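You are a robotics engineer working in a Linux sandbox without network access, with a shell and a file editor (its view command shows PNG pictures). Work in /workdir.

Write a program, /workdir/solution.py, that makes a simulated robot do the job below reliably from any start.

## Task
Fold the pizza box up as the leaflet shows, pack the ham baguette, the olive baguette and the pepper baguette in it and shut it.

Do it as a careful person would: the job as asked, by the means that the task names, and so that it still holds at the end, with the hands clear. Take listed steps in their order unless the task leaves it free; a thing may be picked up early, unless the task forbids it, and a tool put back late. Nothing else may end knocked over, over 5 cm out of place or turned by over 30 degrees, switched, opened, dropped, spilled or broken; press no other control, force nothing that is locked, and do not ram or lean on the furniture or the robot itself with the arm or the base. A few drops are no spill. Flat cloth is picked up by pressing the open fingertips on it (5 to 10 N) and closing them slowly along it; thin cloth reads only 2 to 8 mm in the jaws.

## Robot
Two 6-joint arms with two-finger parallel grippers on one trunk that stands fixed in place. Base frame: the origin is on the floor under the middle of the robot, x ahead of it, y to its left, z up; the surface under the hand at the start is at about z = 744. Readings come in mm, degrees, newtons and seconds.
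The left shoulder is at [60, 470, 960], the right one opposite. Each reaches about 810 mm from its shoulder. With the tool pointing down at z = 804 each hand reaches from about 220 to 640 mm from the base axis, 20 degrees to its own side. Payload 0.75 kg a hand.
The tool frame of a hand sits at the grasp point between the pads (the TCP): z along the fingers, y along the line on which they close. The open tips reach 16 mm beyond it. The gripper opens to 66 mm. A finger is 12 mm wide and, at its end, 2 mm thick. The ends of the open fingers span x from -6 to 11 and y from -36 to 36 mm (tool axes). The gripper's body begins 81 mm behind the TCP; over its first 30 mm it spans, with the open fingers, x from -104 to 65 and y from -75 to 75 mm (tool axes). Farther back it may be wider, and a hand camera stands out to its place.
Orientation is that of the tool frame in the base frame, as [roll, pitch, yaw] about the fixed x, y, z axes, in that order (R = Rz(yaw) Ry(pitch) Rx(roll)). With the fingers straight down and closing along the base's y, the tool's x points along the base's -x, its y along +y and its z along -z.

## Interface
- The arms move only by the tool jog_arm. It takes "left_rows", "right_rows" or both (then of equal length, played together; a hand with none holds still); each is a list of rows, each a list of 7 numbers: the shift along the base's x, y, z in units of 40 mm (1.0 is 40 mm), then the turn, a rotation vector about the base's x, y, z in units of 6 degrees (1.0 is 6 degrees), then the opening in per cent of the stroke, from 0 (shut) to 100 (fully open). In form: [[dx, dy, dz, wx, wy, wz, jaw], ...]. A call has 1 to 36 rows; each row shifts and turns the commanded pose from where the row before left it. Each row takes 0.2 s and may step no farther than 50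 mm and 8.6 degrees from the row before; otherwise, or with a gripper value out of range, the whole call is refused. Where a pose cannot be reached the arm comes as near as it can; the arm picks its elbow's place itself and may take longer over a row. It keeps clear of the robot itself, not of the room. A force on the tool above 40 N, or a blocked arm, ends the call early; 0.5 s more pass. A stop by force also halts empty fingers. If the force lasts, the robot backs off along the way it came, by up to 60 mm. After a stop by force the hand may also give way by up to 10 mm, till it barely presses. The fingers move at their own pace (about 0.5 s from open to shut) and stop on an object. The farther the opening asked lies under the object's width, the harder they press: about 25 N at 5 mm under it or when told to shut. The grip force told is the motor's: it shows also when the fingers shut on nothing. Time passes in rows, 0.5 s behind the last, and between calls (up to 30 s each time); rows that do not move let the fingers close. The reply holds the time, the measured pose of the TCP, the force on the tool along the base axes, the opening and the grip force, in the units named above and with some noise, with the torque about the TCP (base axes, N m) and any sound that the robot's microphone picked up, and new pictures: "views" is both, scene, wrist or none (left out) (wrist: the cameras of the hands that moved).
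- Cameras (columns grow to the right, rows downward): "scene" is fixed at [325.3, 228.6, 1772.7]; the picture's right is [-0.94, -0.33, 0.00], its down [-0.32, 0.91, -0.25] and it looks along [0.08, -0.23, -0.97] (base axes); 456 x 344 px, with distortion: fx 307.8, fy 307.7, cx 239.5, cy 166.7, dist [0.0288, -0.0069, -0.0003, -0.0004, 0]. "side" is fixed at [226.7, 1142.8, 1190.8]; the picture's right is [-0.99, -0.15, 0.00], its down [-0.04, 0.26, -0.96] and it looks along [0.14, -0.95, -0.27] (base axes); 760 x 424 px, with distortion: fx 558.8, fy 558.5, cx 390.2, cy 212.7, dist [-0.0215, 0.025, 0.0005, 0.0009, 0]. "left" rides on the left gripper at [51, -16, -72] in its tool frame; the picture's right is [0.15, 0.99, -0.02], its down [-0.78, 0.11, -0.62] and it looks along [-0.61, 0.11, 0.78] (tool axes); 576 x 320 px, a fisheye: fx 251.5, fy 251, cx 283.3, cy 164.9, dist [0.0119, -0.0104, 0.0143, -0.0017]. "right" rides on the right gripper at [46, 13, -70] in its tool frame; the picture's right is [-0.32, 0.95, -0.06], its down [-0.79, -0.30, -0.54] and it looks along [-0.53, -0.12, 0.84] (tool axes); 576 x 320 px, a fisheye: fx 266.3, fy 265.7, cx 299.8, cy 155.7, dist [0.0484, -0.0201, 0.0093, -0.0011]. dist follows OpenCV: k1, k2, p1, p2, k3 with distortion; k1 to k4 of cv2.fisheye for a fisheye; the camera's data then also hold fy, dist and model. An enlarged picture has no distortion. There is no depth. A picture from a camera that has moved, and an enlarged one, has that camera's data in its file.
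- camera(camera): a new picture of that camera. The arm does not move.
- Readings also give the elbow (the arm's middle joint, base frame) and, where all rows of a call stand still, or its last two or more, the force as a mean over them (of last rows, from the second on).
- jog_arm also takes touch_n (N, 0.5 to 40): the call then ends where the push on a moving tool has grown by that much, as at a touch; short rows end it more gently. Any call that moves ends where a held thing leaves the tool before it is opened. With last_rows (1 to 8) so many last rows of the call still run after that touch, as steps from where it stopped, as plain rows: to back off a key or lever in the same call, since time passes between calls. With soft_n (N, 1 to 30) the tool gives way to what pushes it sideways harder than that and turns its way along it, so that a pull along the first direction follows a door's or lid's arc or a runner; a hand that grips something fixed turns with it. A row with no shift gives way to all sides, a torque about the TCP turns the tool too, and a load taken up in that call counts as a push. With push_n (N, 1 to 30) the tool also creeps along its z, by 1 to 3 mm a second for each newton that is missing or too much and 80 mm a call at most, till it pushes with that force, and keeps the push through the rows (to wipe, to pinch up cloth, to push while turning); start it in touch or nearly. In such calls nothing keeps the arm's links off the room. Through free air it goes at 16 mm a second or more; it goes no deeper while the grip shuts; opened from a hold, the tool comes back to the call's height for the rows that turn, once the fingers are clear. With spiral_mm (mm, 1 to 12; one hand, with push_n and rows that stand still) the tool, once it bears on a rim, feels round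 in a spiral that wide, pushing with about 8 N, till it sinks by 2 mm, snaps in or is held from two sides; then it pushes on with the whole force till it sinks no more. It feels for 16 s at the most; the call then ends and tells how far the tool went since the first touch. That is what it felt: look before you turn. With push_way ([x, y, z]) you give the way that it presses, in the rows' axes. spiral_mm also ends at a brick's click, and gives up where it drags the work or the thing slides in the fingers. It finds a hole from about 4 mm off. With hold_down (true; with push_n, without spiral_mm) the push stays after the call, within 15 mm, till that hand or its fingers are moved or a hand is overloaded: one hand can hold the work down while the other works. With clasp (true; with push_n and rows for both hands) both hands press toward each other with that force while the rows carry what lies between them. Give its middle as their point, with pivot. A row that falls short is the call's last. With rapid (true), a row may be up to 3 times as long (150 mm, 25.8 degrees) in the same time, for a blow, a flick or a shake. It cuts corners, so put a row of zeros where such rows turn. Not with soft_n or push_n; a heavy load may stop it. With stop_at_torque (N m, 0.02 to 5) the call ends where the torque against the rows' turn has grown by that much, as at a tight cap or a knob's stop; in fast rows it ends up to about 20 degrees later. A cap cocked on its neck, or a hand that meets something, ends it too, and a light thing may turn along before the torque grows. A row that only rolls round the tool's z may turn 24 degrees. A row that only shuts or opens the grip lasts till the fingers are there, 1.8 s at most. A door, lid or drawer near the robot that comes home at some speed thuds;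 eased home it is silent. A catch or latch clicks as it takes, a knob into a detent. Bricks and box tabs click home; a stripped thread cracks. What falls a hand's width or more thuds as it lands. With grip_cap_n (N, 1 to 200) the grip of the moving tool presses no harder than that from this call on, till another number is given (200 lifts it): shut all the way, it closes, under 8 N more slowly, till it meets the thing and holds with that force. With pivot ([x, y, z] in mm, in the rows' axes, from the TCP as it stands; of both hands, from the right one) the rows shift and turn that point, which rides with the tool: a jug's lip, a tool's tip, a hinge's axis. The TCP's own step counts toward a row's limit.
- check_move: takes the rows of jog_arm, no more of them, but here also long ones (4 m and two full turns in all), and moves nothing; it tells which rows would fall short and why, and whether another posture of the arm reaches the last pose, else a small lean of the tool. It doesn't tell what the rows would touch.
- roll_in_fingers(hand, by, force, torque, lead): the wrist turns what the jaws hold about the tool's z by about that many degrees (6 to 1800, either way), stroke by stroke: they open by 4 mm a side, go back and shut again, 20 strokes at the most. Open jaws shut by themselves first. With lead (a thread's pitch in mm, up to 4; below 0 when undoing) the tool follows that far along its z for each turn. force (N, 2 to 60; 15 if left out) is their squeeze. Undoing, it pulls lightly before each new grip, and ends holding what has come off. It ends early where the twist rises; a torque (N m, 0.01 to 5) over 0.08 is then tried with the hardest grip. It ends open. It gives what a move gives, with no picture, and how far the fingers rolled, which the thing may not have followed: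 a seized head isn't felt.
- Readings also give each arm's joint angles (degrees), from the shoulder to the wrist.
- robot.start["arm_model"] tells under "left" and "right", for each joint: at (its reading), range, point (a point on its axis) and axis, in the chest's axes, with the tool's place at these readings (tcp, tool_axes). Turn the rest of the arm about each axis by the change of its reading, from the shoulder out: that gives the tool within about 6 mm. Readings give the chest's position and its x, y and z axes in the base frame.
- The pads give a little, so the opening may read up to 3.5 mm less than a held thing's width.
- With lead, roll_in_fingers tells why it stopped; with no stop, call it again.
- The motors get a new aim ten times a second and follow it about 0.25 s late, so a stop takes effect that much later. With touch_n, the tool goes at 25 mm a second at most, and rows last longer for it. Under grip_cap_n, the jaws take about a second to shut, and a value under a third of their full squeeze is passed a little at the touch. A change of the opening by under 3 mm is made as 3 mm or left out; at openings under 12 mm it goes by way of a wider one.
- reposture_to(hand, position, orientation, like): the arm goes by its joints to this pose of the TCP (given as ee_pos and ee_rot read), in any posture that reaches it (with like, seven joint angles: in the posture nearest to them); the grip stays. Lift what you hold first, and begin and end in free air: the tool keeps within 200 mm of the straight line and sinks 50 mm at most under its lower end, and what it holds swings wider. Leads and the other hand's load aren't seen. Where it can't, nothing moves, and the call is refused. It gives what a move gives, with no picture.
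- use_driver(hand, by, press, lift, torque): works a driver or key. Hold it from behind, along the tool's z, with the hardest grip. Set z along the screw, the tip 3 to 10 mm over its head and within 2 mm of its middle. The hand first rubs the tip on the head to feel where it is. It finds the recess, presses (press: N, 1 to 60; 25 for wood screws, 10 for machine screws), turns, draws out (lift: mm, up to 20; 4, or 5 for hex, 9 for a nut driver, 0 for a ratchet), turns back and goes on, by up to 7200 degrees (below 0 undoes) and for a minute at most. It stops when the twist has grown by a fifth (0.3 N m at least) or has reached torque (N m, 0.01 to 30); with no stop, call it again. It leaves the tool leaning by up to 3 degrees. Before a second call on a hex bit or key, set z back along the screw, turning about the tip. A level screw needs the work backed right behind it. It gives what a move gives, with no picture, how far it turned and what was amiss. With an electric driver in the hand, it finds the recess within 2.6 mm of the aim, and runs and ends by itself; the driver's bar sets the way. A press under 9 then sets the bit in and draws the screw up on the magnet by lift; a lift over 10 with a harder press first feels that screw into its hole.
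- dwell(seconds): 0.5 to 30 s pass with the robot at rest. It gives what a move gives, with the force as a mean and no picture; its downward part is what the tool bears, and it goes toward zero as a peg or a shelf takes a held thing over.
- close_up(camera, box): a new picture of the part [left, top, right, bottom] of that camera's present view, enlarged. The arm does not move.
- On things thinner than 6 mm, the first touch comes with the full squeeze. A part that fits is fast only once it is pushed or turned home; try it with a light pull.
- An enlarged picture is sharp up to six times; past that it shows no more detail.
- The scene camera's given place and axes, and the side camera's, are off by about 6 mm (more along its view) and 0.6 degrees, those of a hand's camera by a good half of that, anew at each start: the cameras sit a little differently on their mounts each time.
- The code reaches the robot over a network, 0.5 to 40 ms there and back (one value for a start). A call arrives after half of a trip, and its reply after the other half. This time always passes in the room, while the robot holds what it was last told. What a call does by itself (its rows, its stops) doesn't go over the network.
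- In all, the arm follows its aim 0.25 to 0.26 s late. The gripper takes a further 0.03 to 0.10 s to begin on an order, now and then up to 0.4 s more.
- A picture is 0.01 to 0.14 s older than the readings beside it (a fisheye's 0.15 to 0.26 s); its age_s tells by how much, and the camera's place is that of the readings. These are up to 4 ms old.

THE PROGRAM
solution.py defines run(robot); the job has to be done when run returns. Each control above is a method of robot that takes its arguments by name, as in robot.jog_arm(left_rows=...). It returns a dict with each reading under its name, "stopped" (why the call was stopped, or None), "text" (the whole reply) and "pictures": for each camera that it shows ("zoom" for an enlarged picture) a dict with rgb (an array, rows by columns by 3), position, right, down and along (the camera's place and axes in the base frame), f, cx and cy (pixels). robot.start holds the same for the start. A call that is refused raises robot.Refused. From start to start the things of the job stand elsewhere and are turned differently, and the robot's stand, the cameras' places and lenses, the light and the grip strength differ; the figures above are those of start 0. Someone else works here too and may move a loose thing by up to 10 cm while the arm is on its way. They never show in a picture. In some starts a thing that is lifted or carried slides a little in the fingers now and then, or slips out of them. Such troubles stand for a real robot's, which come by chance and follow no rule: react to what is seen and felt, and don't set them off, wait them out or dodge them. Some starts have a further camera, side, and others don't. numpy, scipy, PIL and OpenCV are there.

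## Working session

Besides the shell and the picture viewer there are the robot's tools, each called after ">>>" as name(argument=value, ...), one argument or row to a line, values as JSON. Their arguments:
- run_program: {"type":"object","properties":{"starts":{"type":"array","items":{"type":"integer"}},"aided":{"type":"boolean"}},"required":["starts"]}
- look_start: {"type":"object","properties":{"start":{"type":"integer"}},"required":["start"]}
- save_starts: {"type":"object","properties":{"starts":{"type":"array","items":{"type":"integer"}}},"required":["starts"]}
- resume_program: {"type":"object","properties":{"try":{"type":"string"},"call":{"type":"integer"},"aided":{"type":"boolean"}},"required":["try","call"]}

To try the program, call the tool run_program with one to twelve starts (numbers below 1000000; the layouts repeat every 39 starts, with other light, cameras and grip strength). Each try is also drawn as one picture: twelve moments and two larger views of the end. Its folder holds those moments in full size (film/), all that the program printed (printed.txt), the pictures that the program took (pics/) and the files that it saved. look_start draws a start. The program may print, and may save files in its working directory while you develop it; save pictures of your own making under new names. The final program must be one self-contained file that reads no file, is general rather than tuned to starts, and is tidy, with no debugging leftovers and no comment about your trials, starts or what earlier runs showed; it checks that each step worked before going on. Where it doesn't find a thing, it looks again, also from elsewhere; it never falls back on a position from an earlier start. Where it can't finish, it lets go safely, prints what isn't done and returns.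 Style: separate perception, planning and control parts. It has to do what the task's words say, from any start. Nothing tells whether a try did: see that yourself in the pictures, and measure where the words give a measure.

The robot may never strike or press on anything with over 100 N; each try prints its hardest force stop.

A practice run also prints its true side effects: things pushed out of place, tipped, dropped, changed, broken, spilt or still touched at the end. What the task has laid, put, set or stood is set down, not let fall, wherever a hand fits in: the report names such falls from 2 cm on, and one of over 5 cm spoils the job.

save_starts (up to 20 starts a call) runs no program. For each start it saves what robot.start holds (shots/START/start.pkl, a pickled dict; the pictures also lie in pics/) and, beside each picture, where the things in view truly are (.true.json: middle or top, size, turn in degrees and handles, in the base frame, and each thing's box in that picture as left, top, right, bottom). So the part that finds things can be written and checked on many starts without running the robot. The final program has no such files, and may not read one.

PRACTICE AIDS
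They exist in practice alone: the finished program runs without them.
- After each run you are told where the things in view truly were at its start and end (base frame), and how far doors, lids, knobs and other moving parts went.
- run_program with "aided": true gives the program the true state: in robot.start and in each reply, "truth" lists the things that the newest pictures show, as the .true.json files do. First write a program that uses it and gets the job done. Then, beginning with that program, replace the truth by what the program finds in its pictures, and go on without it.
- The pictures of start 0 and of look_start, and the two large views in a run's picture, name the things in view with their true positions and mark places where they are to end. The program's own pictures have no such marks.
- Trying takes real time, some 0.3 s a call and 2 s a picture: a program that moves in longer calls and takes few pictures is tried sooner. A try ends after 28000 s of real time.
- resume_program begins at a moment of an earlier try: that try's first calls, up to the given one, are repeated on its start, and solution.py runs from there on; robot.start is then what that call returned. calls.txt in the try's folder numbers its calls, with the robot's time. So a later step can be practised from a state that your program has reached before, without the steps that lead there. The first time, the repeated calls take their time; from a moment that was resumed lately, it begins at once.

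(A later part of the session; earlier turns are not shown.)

```bash
cd /workdir && cat src/e_plan.py
```

```text
# ======================================================================================
# Planning: the choice of hands, strokes, the box's place, and routes through the air
# ======================================================================================


def penalty(margin, comfortable):
    """Nothing for a comfortable margin, rising to 3 as it shrinks, and endless where there is none."""
    return np.where(margin >= 0, 3 * np.clip(1 - margin / comfortable, 0, 1) ** 2, np.inf)


def posture_cost(q):
    """Cost of joint paths (..., keys, 6) that come near the joints' limits or the wrist's dead point."""
    margins = np.minimum(q - JOINT_LOW, JOINT_HIGH - q).min(-2)
    jump = np.abs(np.diff(q, axis=-2)).max((-1, -2), initial=0)
    return penalty(margins, vec(5, 7, 5, 20, 14, 10)).sum(-1) + penalty(60 - jump, 35)


def spared_points(touches):
    return np.concatenate([np.full(len(points), 97.0 * (name in touches)) for name, points in SURFACES.items()])


@dataclass
class Room:
    """What stands round the box, and the outline of the table as far as it is known."""
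    tall: list
    low: list
    table: Block

    @property
    def blocks(self):
        return self.tall + self.low

    def clearance(self, points):
        return np.minimum.reduce([block.distance(points) for block in self.blocks])

    def inset(self, points):
        return -self.table.distance(points)


@dataclass
class Plan:
    cost: float = np.inf
    box: Box = None
    hands: tuple = ()
    strokes: tuple = ()

    def __lt__(self, other):
        return self.cost < other.cost


class Planner:
    """Picks among the variants of a stroke, for the box where it stands or where it could be slid to.

    `places` gives the cost of sliding it to each; `whim` lets chance choose among variants that are about as good;
    `berth` keeps the hands so much farther apart.
    """

    def __init__(self, chains, room, box, places=None, whim=0.0, berth=0.0):
        self.chains, self.room, self.box, self.whim, self.berth = chains, room, box, whim, berth
        self.slides = places or {box: 0.0}
        self.places = list(self.slides)
        self.rots = np.array([place.rot for place in self.places])
        self.origins = np.array([place.origin for place in self.places])
        self.surfaces = {}

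    def surface(self, folds):
        tag = tuple(folds.items())
        if tag not in self.surfaces:
            self.surfaces[tag] = self.box.at_origin().folded(folds).surface()
        return self.surfaces[tag]

    def heading(self, hand):
        x, y, _ = self.box.local(self.chains[hand].shoulder)
        return atan2(-y, -x)

    def everywhere(self, points, which=slice(None)):
        return self.origins[which, None] + points @ self.rots[which].transpose(0, 2, 1)

    def cost(self, hand, stroke, surfaces=None):
        """Cost of a stroke for one hand, at each place."""
        tips, rots, gaps = stroke.poses()
        q = self.chains[hand].solve(self.everywhere(tips), self.rots[:, None] @ rots)
        at_edge = q[:, [key.mark == "edge" for key in stroke.keys], 4]
        cost = posture_cost(q) + 2 * penalty(at_edge - JOINT_LOW[4], 18).sum(1)
        good = np.isfinite(cost)
        if not good.any():
            return cost
        points = hand_points(tips, rots, gaps)
        if surfaces is None:
            surfaces = np.array([self.surface(key.folds) for key in stroke.keys])
        card = hand_distance(surfaces, tips, rots, gaps, spared_points(stroke.touches))
        card = np.where(surfaces[..., 2] > CARD, card, np.inf).min()
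        cost += stroke.cost + self.whim * random() + penalty(card - 3, 10) + penalty(points[:, 8:, 2].min() - 4, 6)
        if np.isfinite(cost).any():
            cost[good] += 2 * penalty(self.room.clearance(self.everywhere(points.reshape(-1, 3), good)).min(1) + 2, 20)
            on_table = points[[key.mark == "table" for key in stroke.keys], :4].reshape(-1, 3)
            cost[good] += penalty(self.room.inset(self.everywhere(on_table, good)).min(1, initial=99) - 2, 10)
        return cost

    def place_cost(self, states):
        """Cost of sliding the box to each place, and of its raised panels coming near other things there."""
        before, raised = (self.everywhere(points[::5]) for points in (self.surface({}), states[states[:, 2] > 3 * CARD]))
        margins = [block.distance(raised).min(1) - block.distance(before).min(1, initial=0) for block in self.room.blocks]
        return list(self.slides.values()) + penalty(np.min(margins, axis=0) + 2, 12)

    def with_holder(self, strokes, make_holds):
        """The best stroke for one hand together with a hold for the other."""
        states = np.unique(np.concatenate([self.surface(key.folds) for key in strokes[0].keys]).round(), axis=0)
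        place_cost, best = self.place_cost(states), Plan()
        every_state = np.array([self.surface(key.folds) for key in strokes[0].keys[::2]])
        for worker, holder in (HANDS, HANDS[::-1]):
            works = sorted(((self.cost(worker, s) + place_cost, s) for s in strokes), key=lambda w: w[0].min())
            if works[0][0].min() >= best.cost:
                continue
            holds = [(self.cost(holder, h, every_state), h) for h in make_holds(self.box.at_origin(), self.heading(holder))]
            holds = [(cost, h) for cost, h in holds if np.isfinite(cost).any()]
            if not holds:
                continue
            hold_costs = np.array([cost for cost, _ in holds])
            held = Stroke([h.keys[0] for _, h in holds], ()).poses()
            for cost, stroke in works[:40]:
                if cost.min() >= best.cost:
                    break
                twist = np.cross(stroke.load[0] - held[0], stroke.load[1])[:, 2]
                apart = hands_apart(stroke.poses(), held) - self.berth
                pair = penalty(apart - 6, 22) + 1.8 * penalty(1500 - np.abs(twist), 1500)
                total = cost + hold_costs + pair[:, None]
                for h in np.argsort(total.min(1))[:30]:
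                    plan = Plan(total[h].min(), self.places[total[h].argmin()], (worker, holder), (stroke, holds[h][1]))
                    if plan < best:
                        best = min(best, replace(plan, cost=plan.cost + penalty(self.arms_apart(plan) - self.berth, 25)))
        return best

    def arms_apart(self, plan):
        """The least room between either arm and the other one with its hand, in a plan's two strokes."""
        poses = [Stroke(in_base_frame(stroke.keys, plan.box), ()).poses() for stroke in plan.strokes]
        bones = [np.concatenate([self.chains[hand].bones(q) for q in self.chains[hand].solve(tips, rots)])
                 for hand, (tips, rots, _) in zip(plan.hands, poses)]
        return min(cdist(*bones).min() - 88, *(hand_distance(b, *p).min() - 42 for b, p in zip(bones, poses[::-1])))

    def in_turn(self, parts, hands):
        """The best stroke of each part, for hands that work clear of each other."""
        states = np.concatenate([self.surface(key.folds) for strokes in parts for key in strokes[0].keys])
        costs = [np.array([self.cost(hand, s) for s in strokes]) for hand, strokes in zip(hands, parts)]
        total = self.place_cost(states) + sum(cost.min(0) for cost in costs)
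        p = total.argmin()
        return Plan(total[p], self.places[p], hands, [strokes[cost[:, p].argmin()] for strokes, cost in zip(parts, costs)])

    def for_packing(self, loaf, slot):
        """The best way for either hand to lay a baguette across the box at `slot`."""
        room = replace(self.room, low=[])
        anywhere, best = Planner(self.chains, room, self.box, self.slides), Plan()
        place_cost = self.place_cost(self.surface({}))
        for pitch, hand in product((0, -10, 10, -19, 19, -26, 26, -33, 33, -40, 40), HANDS):
            put_pitch = np.clip(0.6 * pitch, -16, 16)
            for put in loaf_grips(vec(0, slot), 0, put_pitch, 48):
                costs = anywhere.cost(hand, put) + place_cost
                place = self.places[costs.argmin()]
                there = Planner(self.chains, room, place, whim=self.whim)
                for pick in loaf_grips(place.local(loaf[:3]), loaf[3] - place.yaw, pitch, 60):
                    if costs.min() + pick.cost < best.cost:
                        for stroke in carry_strokes(pick, put, pitch - put_pitch):
                            cost = there.cost(hand, stroke)[0] + place_cost[costs.argmin()]
                            best = min(best, Plan(cost, place, (hand,), (stroke,)))
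        return best

    def for_sliding(self):
        """The hand and the hold, on a wall if one stands, that suit all the places."""
        options = []
        for hand in HANDS:
            for hold in wall_grips(self.box.at_origin()) or hold_strokes(self.box, self.heading(hand)):
                key = hold.keys[0]
                q = self.chains[hand].solve(self.everywhere(key.tip[None])[:, 0], self.rots @ key.rot)
                cost = self.cost(hand, hold).max() + posture_cost(q) + 4 * key.rot[2, 2] + np.linalg.norm(key.tip) / 200
                options.append((cost, hand, hold))
        cost, hand, hold = min(options, key=lambda option: option[0])
        if not np.isfinite(cost):
            raise Trouble("no hand can slide the box")
        return hand, hold


def hands_apart(moving, standing):
    """For each standing pose of one hand, its least distance from the other hand in all its moving poses."""
    one = hand_distance(hand_points(*standing).reshape(-1, 3), *moving).min(0).reshape(len(standing[0]), -1)
    return np.minimum(one.min(1), hand_distance(hand_points(*moving).reshape(-1, 3), *standing).min(1))


def places_within_sliding(box, room, fineness, nudge):
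    """Places on the table that the box can be slid to, with the cost of each.

    They are free ones or, given a `nudge`, those where it has to shift a loose thing by at most so much.
    """
    shape = box.at_origin().surface()

    def clearances(moves, thinning=1):
        points = posed(shape[::thinning], np.r_[box.origin, box.yaw] + moves)
        return np.stack([block.distance(points).min(-1) for block in room.blocks], -1)

    swings = np.arange(-63, 64, 9 / fineness) if box.standing() else [0]
    moves = grid(np.arange(-144, 145, 12 / fineness), np.arange(-96, 241, 24 / fineness), [0], swings)
    moves = moves[(room.inset(box.origin + moves[:, :3]) > min(45, room.inset(box.origin) - 1))
                  & (np.abs(box.yaw + moves[:, 3]) < max(45, abs(box.yaw) + 1))]
    first = clearances(np.zeros(4))
    least = np.minimum([8 / fineness - nudge * block.loose for block in room.blocks], first - 0.1)
    last = np.concatenate([clearances(some, 5) for some in np.array_split(moves, 40)])
    moves = moves[(last > least).all(1) & (last.min(1) < (4 if nudge else np.inf))]
    moves = moves[::len(moves) // 2500 + 1]
    on_way = np.min([clearances(part * moves) for part in np.linspace(1, 0, 12, endpoint=False)], axis=0)
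    free, risk = (on_way > least - 2).all(1), (np.minimum(first, 20) - on_way).max(1, initial=0) / 20
    costs = 1 + np.linalg.norm(moves[:, :2], axis=1) / 150 + np.abs(moves[:, 3]) / 50 + 2 * risk ** 2
    return {Box(box.origin + move[:3], box.yaw + move[3], box.folds): cost for move, cost in zip(moves[free], costs[free])}


def in_base_frame(keys, box):
    return [replace(key, tip=box.at(*key.tip), rot=box.rot @ key.rot, push=box.rot @ key.push) for key in keys]


class Route:
    """An arm's way through the air, row by row, by straight lines in its joints."""

    def __init__(self, chain, corners, gaps):
        self.joints = [corners[0]]
        for a, b in zip(corners, corners[1:]):
            rates = np.array([chain.jacobian(a + t * (b - a)) @ (b - a) for t in (0, 0.5, 1)]).reshape(3, 2, 3)
            rows = int(max((np.linalg.norm(rates, axis=2) / (42, 7.6)).max(), np.abs(b - a).max() / 11)) + 1
            self.joints += list(np.linspace(a, b, rows + 1)[1:])
        frames = [chain.frames(q) for q in self.joints]
        self.gaps = np.linspace(*gaps, len(frames))
        self.rots = np.array([frame[3] for frame in frames])
        self.tips = np.array([frame[2] for frame in frames]) + TIP * self.rots[:, :, 2]
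        self.bones = np.array([chain.bones(q) for q in self.joints])
        self.points = hand_points(self.tips, self.rots, self.gaps)

    def distance(self, points, rows=slice(None)):
        """Least distance of points (the same for all rows, or a set for each) from hand and forearm."""
        hand = hand_distance(points, self.tips[rows], self.rots[rows], self.gaps[rows]).min(1)
        forearm = np.linalg.norm(points[..., None, ::2, :] - self.bones[rows, :9, None], axis=-1).min((1, 2)) - 35
        return np.minimum(hand, forearm)


def crowding(clearances, wanted):
    """Cost of a way that comes nearer to something than `wanted`, and nearer than its own ends do."""
    rows = np.arange(len(clearances))
    allowed = np.minimum(wanted, np.minimum(clearances[0] + 2 * rows, clearances[-1] + 2 * rows[::-1]))
    return 2 * (allowed - clearances).max() + 200 * np.any(clearances < np.minimum(allowed, 4) - 1)


def parked(hand, outwards=-12):
    return vec(outwards if hand == "left" else -outwards, -8, 105, 0, 70, 0)


def viewpoints(chain, room, box, targets, distances):
    """Joint angles at which a hand, well clear of everything, has one of the targets beyond its fingertips."""
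    rots = np.array([lean(heading, tilt) @ rz(twist) @ DOWN
                     for heading, tilt, twist in product(range(0, 360, 45), (12, 36), range(0, 360, 30))])
    sights = rots @ vec(-0.5, 0, 0.87)
    rots, sights = rots[sights[:, 2] < -0.7], sights[sights[:, 2] < -0.7]
    tips = np.concatenate([target - distance * sights for target, distance in product(targets, distances)])
    rots = np.resize(rots, (len(tips), 3, 3))
    q = chain.solve(tips, rots)
    q, tips, rots = (v[posture_cost(q[:, None]) < 0.5] for v in (q, tips, rots))
    gaps = np.full(len(q), STROKE)
    return q[np.minimum(room.clearance(hand_points(tips, rots, gaps)).min(1),
                        hand_distance(box.surface()[::2], tips, rots, gaps).min(1)) > 45]


def most_varied(postures, first, count):
    """Postures that differ most from each other, in an order that keeps the way short."""
    chosen, tour = [first], [first]
    for _ in range(min(count, len(postures))):
        chosen.append(postures[np.linalg.norm((postures[:, None] - chosen) * (2, 2, 2, 1, 1, 0.3), axis=2).min(1).argmax()])
    while len(chosen) > 1:
        tour.append(chosen.pop(1 + np.abs(chosen[1:] - tour[-1]).max(1).argmin()))
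    return tour[1:]


def plan_routes(chains, room, box, starts, goals):
    """Rows of (joints, gap) that take the hands from their starts to their goals, each a (joints, gap)."""
    card, options = box.surface(), []
    card = card[card[:, 2] > box.origin[2] + CARD] if max(box.folds.values()) > 10 else card[::8]
    for hand in HANDS:
        (a, from_gap), (b, to_gap) = starts[hand], goals.get(hand, starts[hand])
        rise, back = vec(0, -1, 0, 0, 0, 0), vec(0, -1, 1, 0, 0, 0)
        detours = [[]] + [[a + up * rise + near * back, b + up * rise + near * back]
                          for up, near in ((5, 0), (12, 0), (24, 0), (40, 0), (10, 15), (20, 30))]
        detours += [[a + up * rise, parked(hand), b + up * rise] for up in (10, 30)]
        routes = [Route(chains[hand], [a, *detour, b], (from_gap, to_gap))
                  for detour in (detours if hand in goals else [[]])]
        costs = [crowding(np.minimum.reduce([r.distance(card), room.clearance(r.points).min(1),
                                             r.points[..., 2].min(1) - box.origin[2]]), 25) for r in routes]
        options.append(sorted(zip(costs, routes), key=lambda option: option[0] + len(option[1].joints)))
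    best = np.inf, None
    for (cost_a, a), (cost_b, b) in product(*options):
        for waits in ((0, 0), (0, len(a.joints) // 2), (len(b.joints) // 2, 0), (0, len(a.joints)), (len(b.joints), 0)):
            length = max(waits[0] + len(a.joints), waits[1] + len(b.joints))
            if cost_a + cost_b + length >= best[0]:
                continue
            i, j = (np.clip(np.arange(length) - wait, 0, len(r.joints) - 1) for wait, r in zip(waits, (a, b)))
            apart = np.minimum.reduce([a.distance(b.points[j], i), b.distance(a.points[i], j),
                                       [cdist(*bones).min() - 80 for bones in zip(a.bones[i], b.bones[j])]])
            cost = cost_a + cost_b + length + crowding(apart, 30)
            if cost < best[0]:
                best = cost, {hand: [(r.joints[k], r.gaps[k]) for k in rows[1:]]
                              for hand, r, rows in zip(HANDS, (a, b), (i, j)) if hand in goals}
    return best
```

```bash
cd /workdir && cat src/f_ctl.py
```

```text
# ======================================================================================
# Control
# ======================================================================================


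class Trouble(Exception):
    """A step cannot be carried out."""


class NoWay(Trouble):
    """The hands cannot get to where they are wanted, and have not moved."""


class NotSeen(Trouble):
    """The pictures do not show the box as it is thought to be."""


class Servo:
    """Makes up for the soft joints: their give under load, and their friction.

    It learns the offset between the robot's commanded pose and the one tracked here (6 numbers)
    and how much the friction of the shoulder and the elbow differs from the usual (2 numbers).
    """

    GIVE = vec(0.25, 0.2, 0.12, 0.4, 0.2, 2.0)
    FRICTION = vec(0.17, 0.48, 0.4, 0.2, 0.25, 0.2)
    LOAD_FRICTION = vec(0, 0.09, 0, 0, 0, 0)
    SCATTER = vec(0.16, 0.22, 0.3, 0.33, 0.26, 0.4)

    def __init__(self, chain):
        self.chain = chain
        self.mean = np.zeros(8)
        self.cov = np.diag(vec(2.5, 2.5, 6, 1.2, 1.2, 0.6, 0.08, 0.08) ** 2)

    def band(self, q):
        extra = vec(0, *self.mean[6:], 0, 0, 0)
        return self.FRICTION + self.LOAD_FRICTION * np.abs(self.chain.gravity(q)) + extra

    def command(self, q, sense, push):
        """The pose to command so that joints moving in `sense` rest at `q` and press with `push`."""
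        torque = self.chain.gravity(q) - np.degrees(self.chain.jacobian(q)[:3].T @ push) / 1000
        tcp, rot = self.chain.pose(q - self.GIVE * torque + self.band(q) * sense)
        return tcp - self.mean[:3], rot @ turn(-self.mean[3:6])

    def learn(self, wanted, reached, sense, travel):
        """Update from the end of a move through free air."""
        use = travel > self.band(reached) + 0.3
        if not use.any() or abs(reached[4]) < 12 or reached[2] < 25:
            return
        inverse = np.linalg.inv(self.chain.jacobian(reached))
        inverse[:, 3:] = inverse[:, 3:] @ self.chain.pose(reached)[1]
        h = np.c_[inverse, -np.diag(sense)[:, 1:3]][use]
        gain = self.cov @ h.T @ np.linalg.inv(h @ self.cov @ h.T + np.diag(self.SCATTER[use] ** 2))
        self.mean = self.mean + gain @ (reached - wanted)[use]
        self.cov = self.cov - gain @ h @ self.cov + np.diag(vec(0.1, 0.1, 0.15, 0.02, 0.02, 0.02, 0, 0) ** 2)


class Arm:
    """One arm. Poses are true ones, of the point midway between the fingertips."""

    def __init__(self, name, start):
        self.name = name
        model = start["arm_model"][name]
        self.chain = Chain(vec(*start["chest position"]) + vec(*model["point"][1]))
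        self.signs = np.where([1, 0, 0, 1, 0, 1], np.sign(model["axis"][0][2]), 1)
        self.servo = Servo(self.chain)
        self.zero_error = np.zeros(6)
        self.read(start)
        self.gap, self.at_work = self.width, False
        self.restart()

    def read(self, reply):
        rot = Rotation.from_euler("xyz", reply[self.name + "_ee_rot"], degrees=True).as_matrix()
        self.read_pose = vec(*reply[self.name + "_ee_pos"]), rot
        coarse = vec(*reply[self.name + "_joint angles"])[[0, 1, 3, 4, 5, 6]] * self.signs
        fine = self.chain.joints(*self.read_pose)
        self.q_read = fine if np.abs(fine - coarse).max() < 3 else coarse
        self.width = reply[self.name + "_grip_width"]
        self.force = vec(*reply[self.name + "_contact_force"])

    def restart(self):
        """Take up the commanded pose afresh from where the arm rests."""
        self.sense, self.travel, self.push = np.zeros(6), np.zeros(6), np.zeros(3)
        self.q_aim = self.q_read.copy()
        self.sent = self.servo.command(self.q_read, self.sense, self.push)
        self.servo.cov = self.servo.cov + np.diag(vec(2, 2, 3.5, 0.5, 0.5, 0.4, 0, 0) ** 2)

    @property
    def q(self):
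        return self.q_read + self.zero_error

    @property
    def pose(self):
        return self.chain.tip_pose(self.q)

    @property
    def aim(self):
        return Key(*self.chain.tip_pose(self.q_aim + self.zero_error), self.gap, push=self.push)

    def line(self, keys):
        """Rows of (joints, gap, push) on straight lines through keys."""
        last, q, path = self.aim, self.q_aim + self.zero_error, []
        for key in keys:
            swing = turn_of(key.rot @ last.rot.T)
            n = int(max(np.linalg.norm(key.tip - last.tip) / key.step, np.linalg.norm(swing) / min(key.step, 6.5),
                        abs(key.gap - last.gap) / (3 * key.step)) + 0.8) or 1
            for t in np.arange(1, n + 1) / n:
                before, q = q, self.chain.solve(last.tip + t * (key.tip - last.tip), turn(t * swing) @ last.rot)
                jump = np.abs(q - before).max()
                if not jump < 50:
                    raise Trouble(f"the {self.name} hand cannot reach {np.round(key.tip)}")
                path += [(part, last.gap + t * (key.gap - last.gap), last.push + t * (key.push - last.push))
                         for part in np.linspace(before, q, int(jump / 12) + 2)[1:]]
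            last = key
        return path

    def rows_to(self, q, gap, push):
        """The rows that take the joints to `q`, with sag and friction made up for."""
        q = q - self.zero_error
        change = q - self.q_aim
        sense = np.where(np.abs(change) > 0.01, np.sign(change), self.sense)
        self.travel = np.where(sense == self.sense, self.travel, 0) + np.abs(change)
        tcp, rot = self.servo.command(q, sense, push)
        shift, swing = tcp - self.sent[0], turn_of(rot @ self.sent[1].T)
        self.sense, self.q_aim, self.sent, self.gap, self.push = sense, q, (tcp, rot), gap, push
        n = int(max(np.linalg.norm(shift) / 49, np.linalg.norm(swing) / 8.5)) + 1
        return [[*(shift / 40 / n).tolist(), *(swing / 6 / n).tolist(), self.jaw]] * n

    @property
    def jaw(self):
        return float(np.clip(100 * self.gap / STROKE, 0, 100))


class Rig:
    """The robot's two arms."""

    def __init__(self, robot):
        self.robot = robot
        self.arms = {name: Arm(name, robot.start) for name in HANDS}
        self.chains = {name: arm.chain for name, arm in self.arms.items()}
        self.clicks = 0

    def call(self, control, **arguments):
        reply = getattr(self.robot, control)(**arguments)
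        if "left_ee_pos" in reply:
            for arm in self.arms.values():
                arm.read(reply)
        self.clicks += sum(line.count("click") for line in reply["text"].splitlines() if line.startswith("heard"))
        return reply

    def play(self, paths, free=False, carrying=False, **options):
        """Run paths ({arm: [(joints, gap, push), ...]}) together."""
        length = max(len(path) for path in paths.values())
        done = stops = 0
        while done < length:
            rows, steps = {arm: [] for arm in paths}, []
            while done < length and len(steps) <= 32:
                for arm, path in paths.items():
                    rows[arm] += arm.rows_to(*path[min(done, len(path) - 1)])
                steps += [done] * (max(len(r) for r in rows.values()) - len(steps))
                for arm in paths:
                    rows[arm] += [[0.0] * 6 + [arm.jaw]] * (len(steps) - len(rows[arm]))
                done += 1
            reply = self.call("jog_arm", **{arm.name + "_rows": r for arm, r in rows.items()}, **options)
            stopped = reply["stopped"] or "out of reach" in reply["text"] and "a pose is out of reach"
            if stopped:
                for arm in paths:
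                    arm.restart()
                stops += 1
                if carrying or stops > 12 or "held thing" not in stopped:
                    raise Trouble(stopped)
                done = steps[max(int(re.search(r"row (\d+)|$", stopped)[1] or 0) - 1, 0)]
        for arm in paths:
            if free:
                arm.servo.learn(arm.q_aim, arm.q_read, arm.sense, arm.travel)
            arm.travel = np.zeros(6)

    def follow(self, arm, keys, holder=None, **options):
        """Go through keys; a holder braces against the level part of their push."""
        paths, arm.at_work = {arm: arm.line(keys)}, True
        if holder:
            q, down = holder.q_aim + holder.zero_error, holder.push[2]
            paths[holder] = [(q, holder.gap, vec(*-push[:2], down)) for _, _, push in paths[arm]]
        self.play(paths, **options)

    def reach(self, arm, most=24.0):
        """Bear harder in the way of the present push till the hand has got to its aim."""
        q, key = arm.q_aim + arm.zero_error, arm.aim
        way, force = unit(key.push), np.linalg.norm(key.push)
        while force <= most and way @ (key.tip - arm.pose[0]) > 0.7:
            arm.q_aim = arm.q_read.copy()
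            self.play({arm: [(q, key.gap, way * (force - 2))]})
            force += min(0.8 + 0.6 * way @ (key.tip - arm.pose[0]), 4)

    def swing(self, outwards):
        """Swing both arms aside, high above the table."""
        routes = {arm: Route(arm.chain, [arm.q, parked(hand, outwards)], (STROKE, STROKE))
                  for hand, arm in self.arms.items()}
        self.play({arm: [(q, STROKE, np.zeros(3)) for q in route.joints] for arm, route in routes.items()}, free=True)

    def travel(self, room, box, goals):
        """Take hands through the air to their goals: a key, or joint angles."""
        starts = {hand: (arm.q_aim + arm.zero_error, arm.gap) for hand, arm in self.arms.items()}
        goals = {hand: (self.chains[hand].solve(goal.tip, goal.rot), goal.gap) if isinstance(goal, Key)
                 else (goal, STROKE) for hand, goal in goals.items()}
        if not all(np.isfinite(q).all() for q, _ in goals.values()):
            raise NoWay("a hand cannot reach where it is needed")
        cost, routes = plan_routes(self.chains, room, box, starts, goals)
        if cost > 200:
            raise NoWay("there is no free way for the hands")
        self.play({self.arms[hand]: [(q, gap, np.zeros(3)) for q, gap in rows] for hand, rows in routes.items()},
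                  free=True, grip_cap_n=200)
        for hand in goals:
            self.arms[hand].at_work = False

    def allows(self, ways):
        """Whether the robot would take its hands, one after the other, through keys ({arm: keys})."""
        rows = {arm: [] for arm in ways}
        for arm, keys in ways.items():
            joints = [arm.chain.solve(key.tip, key.rot) - arm.zero_error for key in keys]
            if not np.isfinite(joints).all():
                return False
            poses = [arm.sent, *(arm.servo.command(q, 0, key.push) for q, key in zip(joints, keys))]
            for (a, b), other in product(zip(poses, poses[1:]), ways):
                move = np.r_[(b[0] - a[0]) / 40, turn_of(b[1] @ a[1].T) / 6] * (other is arm)
                rows[other].append([*move.tolist(), other.jaw])
        reply = self.call("check_move", **{arm.name + "_rows": r for arm, r in rows.items()})
        return "every row is in reach" in reply["text"]

    def let_go(self, *arms):
        """Stop pushing, open the jaws, and draw each hand back by the first way that is open to it."""
        paths, backs = {}, []
        for arm in arms:
            arm.q_aim = arm.q_read.copy()
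            eased = lifted(arm.aim, 0)
            loose = replace(eased, gap=np.clip(max(arm.gap, arm.width + 10), 36, STROKE))
            paths[arm] = arm.line([eased, loose, loose, loose])
            backs.append([(arm, lifted(loose, 0, length * unit(rise * UP - loose.rot[:, 2]), step=15))
                          for length, rise in product((48, 24), (1, 9, 0))])
        if paths:
            self.play(paths)
        for arm, back in sum(zip(*backs), ()):
            with suppress(Trouble):
                if arm in paths and self.allows({arm: [back]}):
                    self.play({arm: arm.line([back])})
                    del paths[arm]

    def press(self, arm, key, newtons):
        """Set the hand down at a key, then bear straight down from where it rests."""
        self.follow(arm, [lifted(key, 8), replace(key, push=-6 * UP, step=4)])
        arm.q_aim, arm.sense = arm.q_read.copy(), vec(0, 1, 0, 0, 0, 0)
        self.play({arm: [(arm.q, arm.gap, -newtons * UP)]})
```

```bash
cd /workdir && cat src/g_job.py
```

```text
# ======================================================================================
# The job
# ======================================================================================

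HOLD = 22.0
GENTLE_GRIP = 4.0
TRIES = 8
SLOTS = {"ham": 52.0, "olive": -4.0, "pepper": -60.0}
LOCKED = {"far": 90, "near": 90, "far front ear": 90, "near front ear": 90, "front": 90, "rim": 80, "inner": 99}
SHUT = {"back": 89, "lid": 91, "flap": 87, "far wing": 90, "near wing": 90, "far back ear": 90, "near back ear": 90}


class Job:
    def __init__(self, robot):
        self.rig = Rig(robot)
        self.eyes = Eyes(self.rig)
        self.room, self.on_table, self.surveyed = None, [], False
        self.loaves, self.packed, self.covered = {}, set(), False
        self.tries = 0  # how many tries the present step has had
        self.whim = 0.0  # how far chance may sway the choice of a stroke
        self.berth = 0.0  # how many mm more than usual the hands keep apart
        self.brush = 0.0  # by how many mm loose things may be brushed, where there is no other way

    @property
    def box(self):
        return self.eyes.tracker.box

    # ---- looking

    def survey(self):
        """Find the blank and the other things, and learn the cameras' colours and the arms' errors from the blank."""
        eyes = self.eyes
        first = [eyes.view(hand, self.rig.robot.start["pictures"][hand]) for hand in HANDS if not self.room]
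        self.look_round()
        for view in (eyes.take("scene"), *first):
            if eyes.update([view]):
                eyes.learn_colours(view)
        for views in self.looks_at([self.box.at(0, y) for y in (-230, -80, 70)], 5):
            eyes.learn_colours(views[-1])
        self.on_table, self.loaves = [], {}
        self.look_round()
        self.surveyed = True

    def looks_at(self, targets, count):
        """Look at targets from so many places with each hand, giving the views from one place after another."""
        for hand, arm in self.rig.arms.items():
            for q in most_varied(viewpoints(arm.chain, self.room, self.box, targets, (90, 170)), arm.q, count):
                with suppress(NoWay, NotSeen):
                    self.go({hand: q})
                    yield self.look([hand])

    def look(self, hands=HANDS):
        self.rig.call("dwell", seconds=0.5)
        views = [self.eyes.box_view(), *map(self.eyes.take, hands)]
        if not self.eyes.update(views):
            raise NotSeen("the box is not as it was")
        return views

    def look_round(self):
        """Swing the arms aside and find everything, wherever it may be."""
        eyes = self.eyes
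        for outwards in (15, 35, -5):
            if self.room:
                self.go({hand: parked(hand, outwards) for hand in HANDS})
            else:
                self.rig.swing(outwards)
            if (eyes.tracker and eyes.update([eyes.box_view()])) or eyes.find_box():
                expected = {name: self.box.at(0, SLOTS[name]) if name in self.packed else loaf
                            for name, loaf in self.loaves.items()}
                found = eyes.find_room(expected, 0 if self.covered else len(SLOTS))
                if found:
                    return self.furnish(*found)
        raise Trouble("the box, the leaflet and the three baguettes are not all in sight")

    def furnish(self, leaflet, tray, loaves):
        """Make the planner's room from the things found. The table reaches at least as far as things lay on it."""
        def block(pose, size, slanted=False):
            return upright_block(vec(*pose[:2], self.box.origin[2]), pose[3], size - self.brush * vec(2, 2, 0), slanted)

        outside = [loaf for loaf in loaves.values() if np.abs(self.box.local(loaf[:3])).max() > 96]
        self.on_table = self.on_table or [self.box.surface(), posed(rectangle(tray[1]), tray[0]),
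                                          posed(rectangle(LEAFLET)[[0, 2]], leaflet)]
        self.loaves = loaves
        self.room = Room([*platform_blocks(self.box.origin[2]), block(leaflet, LEAFLET, slanted=True)],
                         [block(*tray), *(block(loaf, LOAF + 12 * UP) for loaf in outside)],
                         hull_block(np.concatenate(self.on_table)))

    def inspect(self, broken_off=False):
        """Measure the creases that were worked on, looking from elsewhere till the first of them shows clearly.

        If a stroke was broken off, even a faint sight tells more than what the stroke should have done.
        """
        eyes, seen = self.eyes, []
        if self.covered:
            seen += [views[-1] for views in self.looks_at([self.box.at(0, 80, 45)], 2)]
            self.go({})
        views = self.look()
        if eyes.unsure:
            name, seen = next(iter(eyes.unsure)), seen + views
            middle = self.box.place(name, PANELS[name][3].mean(0))
            others = self.looks_at([middle], 3)
            while name not in eyes.find_folds(seen, eyes.unsure) and (more := next(others, None)):
                views = more
                seen += more
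            if broken_off:
                chief = {crease: eyes.unsure[crease] for crease in (name, *STRIPS.get(name, ()))}
                eyes.find_folds(seen, chief, least=-np.inf)
            eyes.unsure = {}
            eyes.update(views)

    def recover(self):
        """After any trouble: draw the hands back, and see how things stand."""
        self.rig.let_go(*(arm for arm in self.rig.arms.values() if arm.at_work))
        self.look_round()
        if self.eyes.unsure:
            self.inspect(broken_off=True)

    # ---- getting ready for a stroke

    def go(self, goals):
        """Take hands to their goals; one that has none keeps out of the way."""
        self.rig.travel(self.room, self.box, {hand: goals.get(hand, parked(hand)) for hand in HANDS})

    def plan(self, choose):
        """The plan that `choose` makes with a planner; the box is first slid elsewhere if that helps much."""
        def best(places):
            return choose(Planner(self.rig.chains, self.room, self.box, places, self.whim, self.berth))

        for good_enough in (3.2, 5, 8, 12, np.inf):
            here, elsewhere = best(None), Plan()
            if here.cost <= good_enough:
                break
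            self.look_round()
            for too_dear, fineness, nudge in ((0, 1, 0), (6, 3, 0), (18, 3, 22)):
                if min(here, elsewhere).cost > too_dear:
                    elsewhere = min(elsewhere, best(places_within_sliding(self.box, self.room, fineness, nudge)))
            if not elsewhere.cost < min(here.cost - 0.5, 0.85 * here.cost):
                break
            self.slide(elsewhere.box)
            if self.room.clearance(self.box.surface()).min() < 0:
                self.look_round()
        if not np.isfinite(here.cost):
            self.brush = min(self.brush + 5, 20)
            raise Trouble("the hands find no room")
        return here

    def slide(self, goal):
        """Slide the box over the table, by a wall or, while it is flat, under two fingertips."""
        def stages(box):
            return [Box(box.origin + t * (goal.origin - box.origin) * (1, 1, 0), box.yaw + t * (goal.yaw - box.yaw), box.folds)
                    for t in np.linspace(0, 1, 4)]

        hand, hold = Planner(self.rig.chains, self.room, self.box, dict.fromkeys(stages(self.box), 0.0), self.whim).for_sliding()
        self.go({hand: lifted(in_base_frame(hold.keys, self.box)[0], 45)})
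        self.look([hand])
        arm, keys = self.rig.arms[hand], [in_base_frame(hold.keys, stage)[0] for stage in stages(self.box)]
        if self.box.standing():
            self.rig.follow(arm, [keys[0], *(replace(key, gap=0.0, step=10) for key in keys)])
        else:
            self.rig.press(arm, keys[0], 16)
            pull = arm.push + 7 * unit(keys[-1].tip - keys[0].tip)
            self.rig.follow(arm, [lifted(key, arm.aim.tip[2] - key.tip[2], push=pull, step=6) for key in keys])
        self.rig.let_go(arm)
        self.eyes.tracker.assume(Tracker.PLACE, (*goal.origin[:2], goal.yaw), (10, 10, 4))
        self.look([hand])

    # ---- folding

    def fold(self, make_strokes, make_holds, panels):
        """Fold whichever of the panels is the easiest to get at, while the other hand holds the box."""
        plan = self.plan(lambda planner: min(planner.with_holder(make_strokes(self.box.at_origin(), panel), make_holds)
                                             for panel in panels))
        worker, holder = (self.rig.arms[hand] for hand in plan.hands)
        keys, (hold,) = (in_base_frame(stroke.keys, self.box) for stroke in plan.strokes)
        self.go({holder.name: lifted(hold, 45), worker.name: keys[0]})
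        self.look()
        keys, (hold,) = (in_base_frame(stroke.keys, self.box) for stroke in plan.strokes)
        if not self.rig.allows({holder: [replace(hold, push=-HOLD * UP)], worker: keys}):
            self.berth += 8
            raise Trouble("the arms would be in each other's way")
        if hold.mark == "grip":
            grip = replace(hold, gap=0.0)
            self.rig.follow(holder, [hold, grip, grip, grip, replace(grip, push=-12 * UP)])
        else:
            self.rig.press(holder, hold, HOLD)
        self.eyes.expect(plan.strokes[0])
        self.run_keys(worker, keys, holder)
        self.rig.let_go(holder)
        self.inspect()

    def run_keys(self, worker, keys, holder):
        """Go through keys, halting at marked ones: to take up where a touch was, to set a crease, to seat the tabs."""
        placed, done, shift, sink = [], 0, np.zeros(3), 0.0
        for key in keys:
            level = key.push * (1, 1, 0)
            placed.append(replace(key, tip=key.tip + shift - sink * np.linalg.norm(level) * UP))
            if key.mark or key is keys[-1]:
                self.rig.follow(worker, placed[done:], holder)
                for passed in placed[done:]:
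                    self.eyes.tracker.assume_folds(passed.folds)
                done = len(placed)
                self.note(key, worker)
                if key.mark != "edge" and np.linalg.norm(worker.pose[0] - placed[-1].tip) > 15:
                    raise Trouble(f"the {worker.name} hand is held up")
            if key.mark == "edge":
                sink = self.keep_down(worker, holder, *placed[-2:]) / np.linalg.norm(level)
                if unit(level) @ (worker.pose[0] - key.tip) > 11:
                    raise Trouble("the finger has missed the edge")
            if key.mark in ("table", "edge"):
                way = UP if key.mark == "table" else unit(level)
                shift += way * np.clip(way @ (worker.pose[0] - placed[-1].tip), -8, 7)
            if key.mark in ("bend", "crease"):
                self.rig.reach(worker)
            if key.mark in ("crease", "set"):
                self.rig.call("dwell", seconds=5)
            if key.mark == "tabs":
                self.seat_tabs(worker, holder)

    def keep_down(self, worker, holder, beside, against):
        """If a fingertip rides up as it pushes on an edge, set it on again and aim lower; returns how much lower."""
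        depth = 0.0
        for _ in range(3):
            rise = worker.pose[0][2] - against.tip[2]
            if rise > 1:
                depth += rise + 1
                self.rig.follow(worker, [lifted(beside, 5), beside, replace(against, tip=against.tip - depth * UP)], holder)
        return depth

    def seat_tabs(self, worker, holder):
        """Squeeze the double wall shut, then hold it lightly so that the tabs can drop into their slots."""
        grip = worker.aim
        for _ in range(3):
            for push in ((0, 0, 5), (0, 6, 5), (0, 12, 5), (0, 12, -8), (0, 18, 5)):
                if worker.width > 10:
                    self.rig.follow(worker, [replace(grip, push=self.box.rot @ push)] * 4, holder)
                    self.note(replace(grip, mark="tabs"), worker)
            for squeeze, tilt in ((10, 0), (9, 4), (7, 4), (7, 0), (6, 6)):
                if self.rig.clicks < 2:
                    key = replace(grip, rot=turn(tilt * self.box.rot[:, 0]) @ grip.rot, push=-8 * UP)
                    self.rig.follow(worker, [key] * 10, holder, grip_cap_n=squeeze)
                    self.note(replace(grip, mark="tabs"), worker)
            self.rig.follow(worker, [lifted(grip, 0, gap=16.0)], holder, grip_cap_n=200)
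            if self.rig.clicks >= 2:
                self.eyes.tracker.locked, self.eyes.unsure = LOCKED, {}
                return

    # ---- packing

    def lies_packed(self, name):
        x, y, _ = self.box.local(posed(loaf_outline(*LOAF[:2]), self.loaves[name])).T
        return np.abs(x).max() < 80 and y.max() < 88 and np.abs(y - SLOTS[name]).max() < LOAF[1] / 2 + 14

    def pack(self, name):
        """Lay a baguette in its place in the box; it is put back if the box has gone meanwhile."""
        plan = self.plan(lambda planner: planner.for_packing(self.loaves[name], SLOTS[name]))
        (hand,), (stroke,), loaf = plan.hands, plan.strokes, self.loaves[name]
        arm, (hover, *keys, _, _) = self.rig.arms[hand], in_base_frame(stroke.keys, plan.box)
        self.go({hand: hover})
        self.rig.call("dwell", seconds=0.5)
        seen = self.eyes.find_loaf(hand, loaf)
        if seen is None:
            raise Trouble("it is not where it was")
        rot = rz(seen[3] - loaf[3])
        keys[:3] = [replace(key, tip=seen[:3] + rot @ (key.tip - loaf[:3]), rot=rot @ key.rot) for key in keys[:3]]
        way = [replace(key, gap=0.0) for key in keys[1:]]
        self.rig.follow(arm, keys[:2])
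        for ease in (0, 3, 6):
            if arm.width > 54:
                self.rig.follow(arm, [lifted(way[0], ease, step=25)] * 3, grip_cap_n=GENTLE_GRIP)
        self.note(way[0], arm)
        if not 25 < arm.width < 56:
            raise Trouble("the jaws have missed it")
        self.rig.follow(arm, way[1:], carrying=True)
        try:
            self.look([hand])
        except Trouble:
            self.rig.follow(arm, way[::-1], carrying=True)
            raise
        above, down, away = in_base_frame(stroke.keys[-3:], self.box)
        self.rig.follow(arm, [replace(above, gap=0.0), lifted(down, -2, gap=0.0, step=6)], carrying=True)
        self.note(down, arm)
        loose = replace(arm.aim, gap=arm.width + 10)
        self.rig.follow(arm, [loose, loose, loose, replace(away, gap=loose.gap)])
        self.packed.add(name)
        self.look_round()

    # ---- shutting

    def is_shut(self):
        return not self.eyes.unsure and self.box.folds["back"] + self.box.folds["lid"] > 173.5

    def shut(self):
        """The hands take turns: each goes on till it holds the box or the lid for the other."""
        def go_on(arm, keys):
            count = [*(key.mark for key in keys), "over"].index("over") + 1
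            self.run_keys(arm, keys[:count], left if arm is right else right)
            del keys[:count]

        left, right = self.rig.arms.values()
        parts = stop_strokes(), swing_strokes(self.box.at_origin()), tuck_strokes(self.box.at_origin())
        plan = self.plan(lambda planner: planner.in_turn(parts, ("left", "right", "left")))
        self.go({hand: in_base_frame(stroke.keys, self.box)[0] for hand, stroke in zip(HANDS, plan.strokes)})
        self.look()
        stop, swing, tuck = (in_base_frame(stroke.keys, self.box) for stroke in plan.strokes)
        self.eyes.expect(*plan.strokes[1:])
        self.covered = True
        for arm, keys in ((left, stop), (right, swing), (left, stop)):
            go_on(arm, keys)
        self.rig.travel(self.room, self.box, {"left": tuck.pop(0)})
        for arm, keys in ((left, tuck), (right, swing), (left, tuck), (right, swing)):
            go_on(arm, keys)
        self.eyes.tracker.assume_folds(SHUT)
        self.inspect()

    # ---- the steps

    def steps(self):
        """What is to be done, in order: each step's name, a test of whether it is done, and a try at it."""
        def folding(name, make_strokes, panels, enough, make_holds=hold_strokes):
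            def left():
                return [panel for panel in panels if self.box.folds[panel] < enough - self.tries]

            return name, lambda: not left(), lambda: self.fold(make_strokes, make_holds, left())

        def packing(name):
            return f"packing the {name} baguette", lambda: self.lies_packed(name), lambda: self.pack(name)

        return [("finding the things", lambda: self.surveyed, self.survey),
                folding("raising the sides", side_strokes, ("near", "far"), 80),
                folding("turning the front ears in", ear_strokes, ("near front ear", "far front ear"), 56),
                folding("raising the front wall", front_strokes, ("front",), 25),
                ("locking the front wall", lambda: self.eyes.tracker.locked, lambda: self.fold(roll_strokes, side_holds, ["inner"])),
                folding("turning the back ears in", ear_strokes, ("near back ear", "far back ear"), 84, light_holds),
                folding("raising the back wall", back_strokes, ("back",), 22),
                folding("turning the wings in", wing_strokes, ("near wing", "far wing"), 47),
                folding("creasing the wings", pinch_strokes, ("near wing", "far wing"), 84),
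                folding("turning the flap in", flap_strokes, ("flap",), 38),
                *map(packing, SLOTS),
                ("shutting the box", self.is_shut, self.shut)]

    def achieve(self, name, done, attempt):
        """Try at a step till it is seen to be done; later tries differ from the first ones."""
        upset, self.berth, self.brush = False, 0.0, 0.0
        for self.tries in range(TRIES + 1):
            try:
                if upset:
                    self.recover()
                self.whim, upset = 1.0 * (upset or self.tries > 1), False
                if done():
                    return
                if self.tries < TRIES:
                    attempt()
            except (Trouble, ValueError, cv2.error, self.rig.robot.Refused) as trouble:
                print(f"Trouble in {name}: {trouble}")
                upset = True
        raise Trouble("it does not come right")

    def give_up(self):
        """Let go and draw back, as far as that can be done."""
        with suppress(Trouble, self.rig.robot.Refused):
            self.rig.let_go(*(arm for arm in self.rig.arms.values() if arm.at_work))
            if self.room:
                self.go({})


def run(robot):
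    job = Job(robot)
    steps = job.steps()
    try:
        while steps:
            job.achieve(*steps[0])
            del steps[0]
        print("The box is folded, packed and shut.")
    except (Trouble, robot.Refused) as trouble:
        print(f"Not done: {', '.join(name for name, _, _ in steps)} ({trouble}).")
        job.give_up()
```

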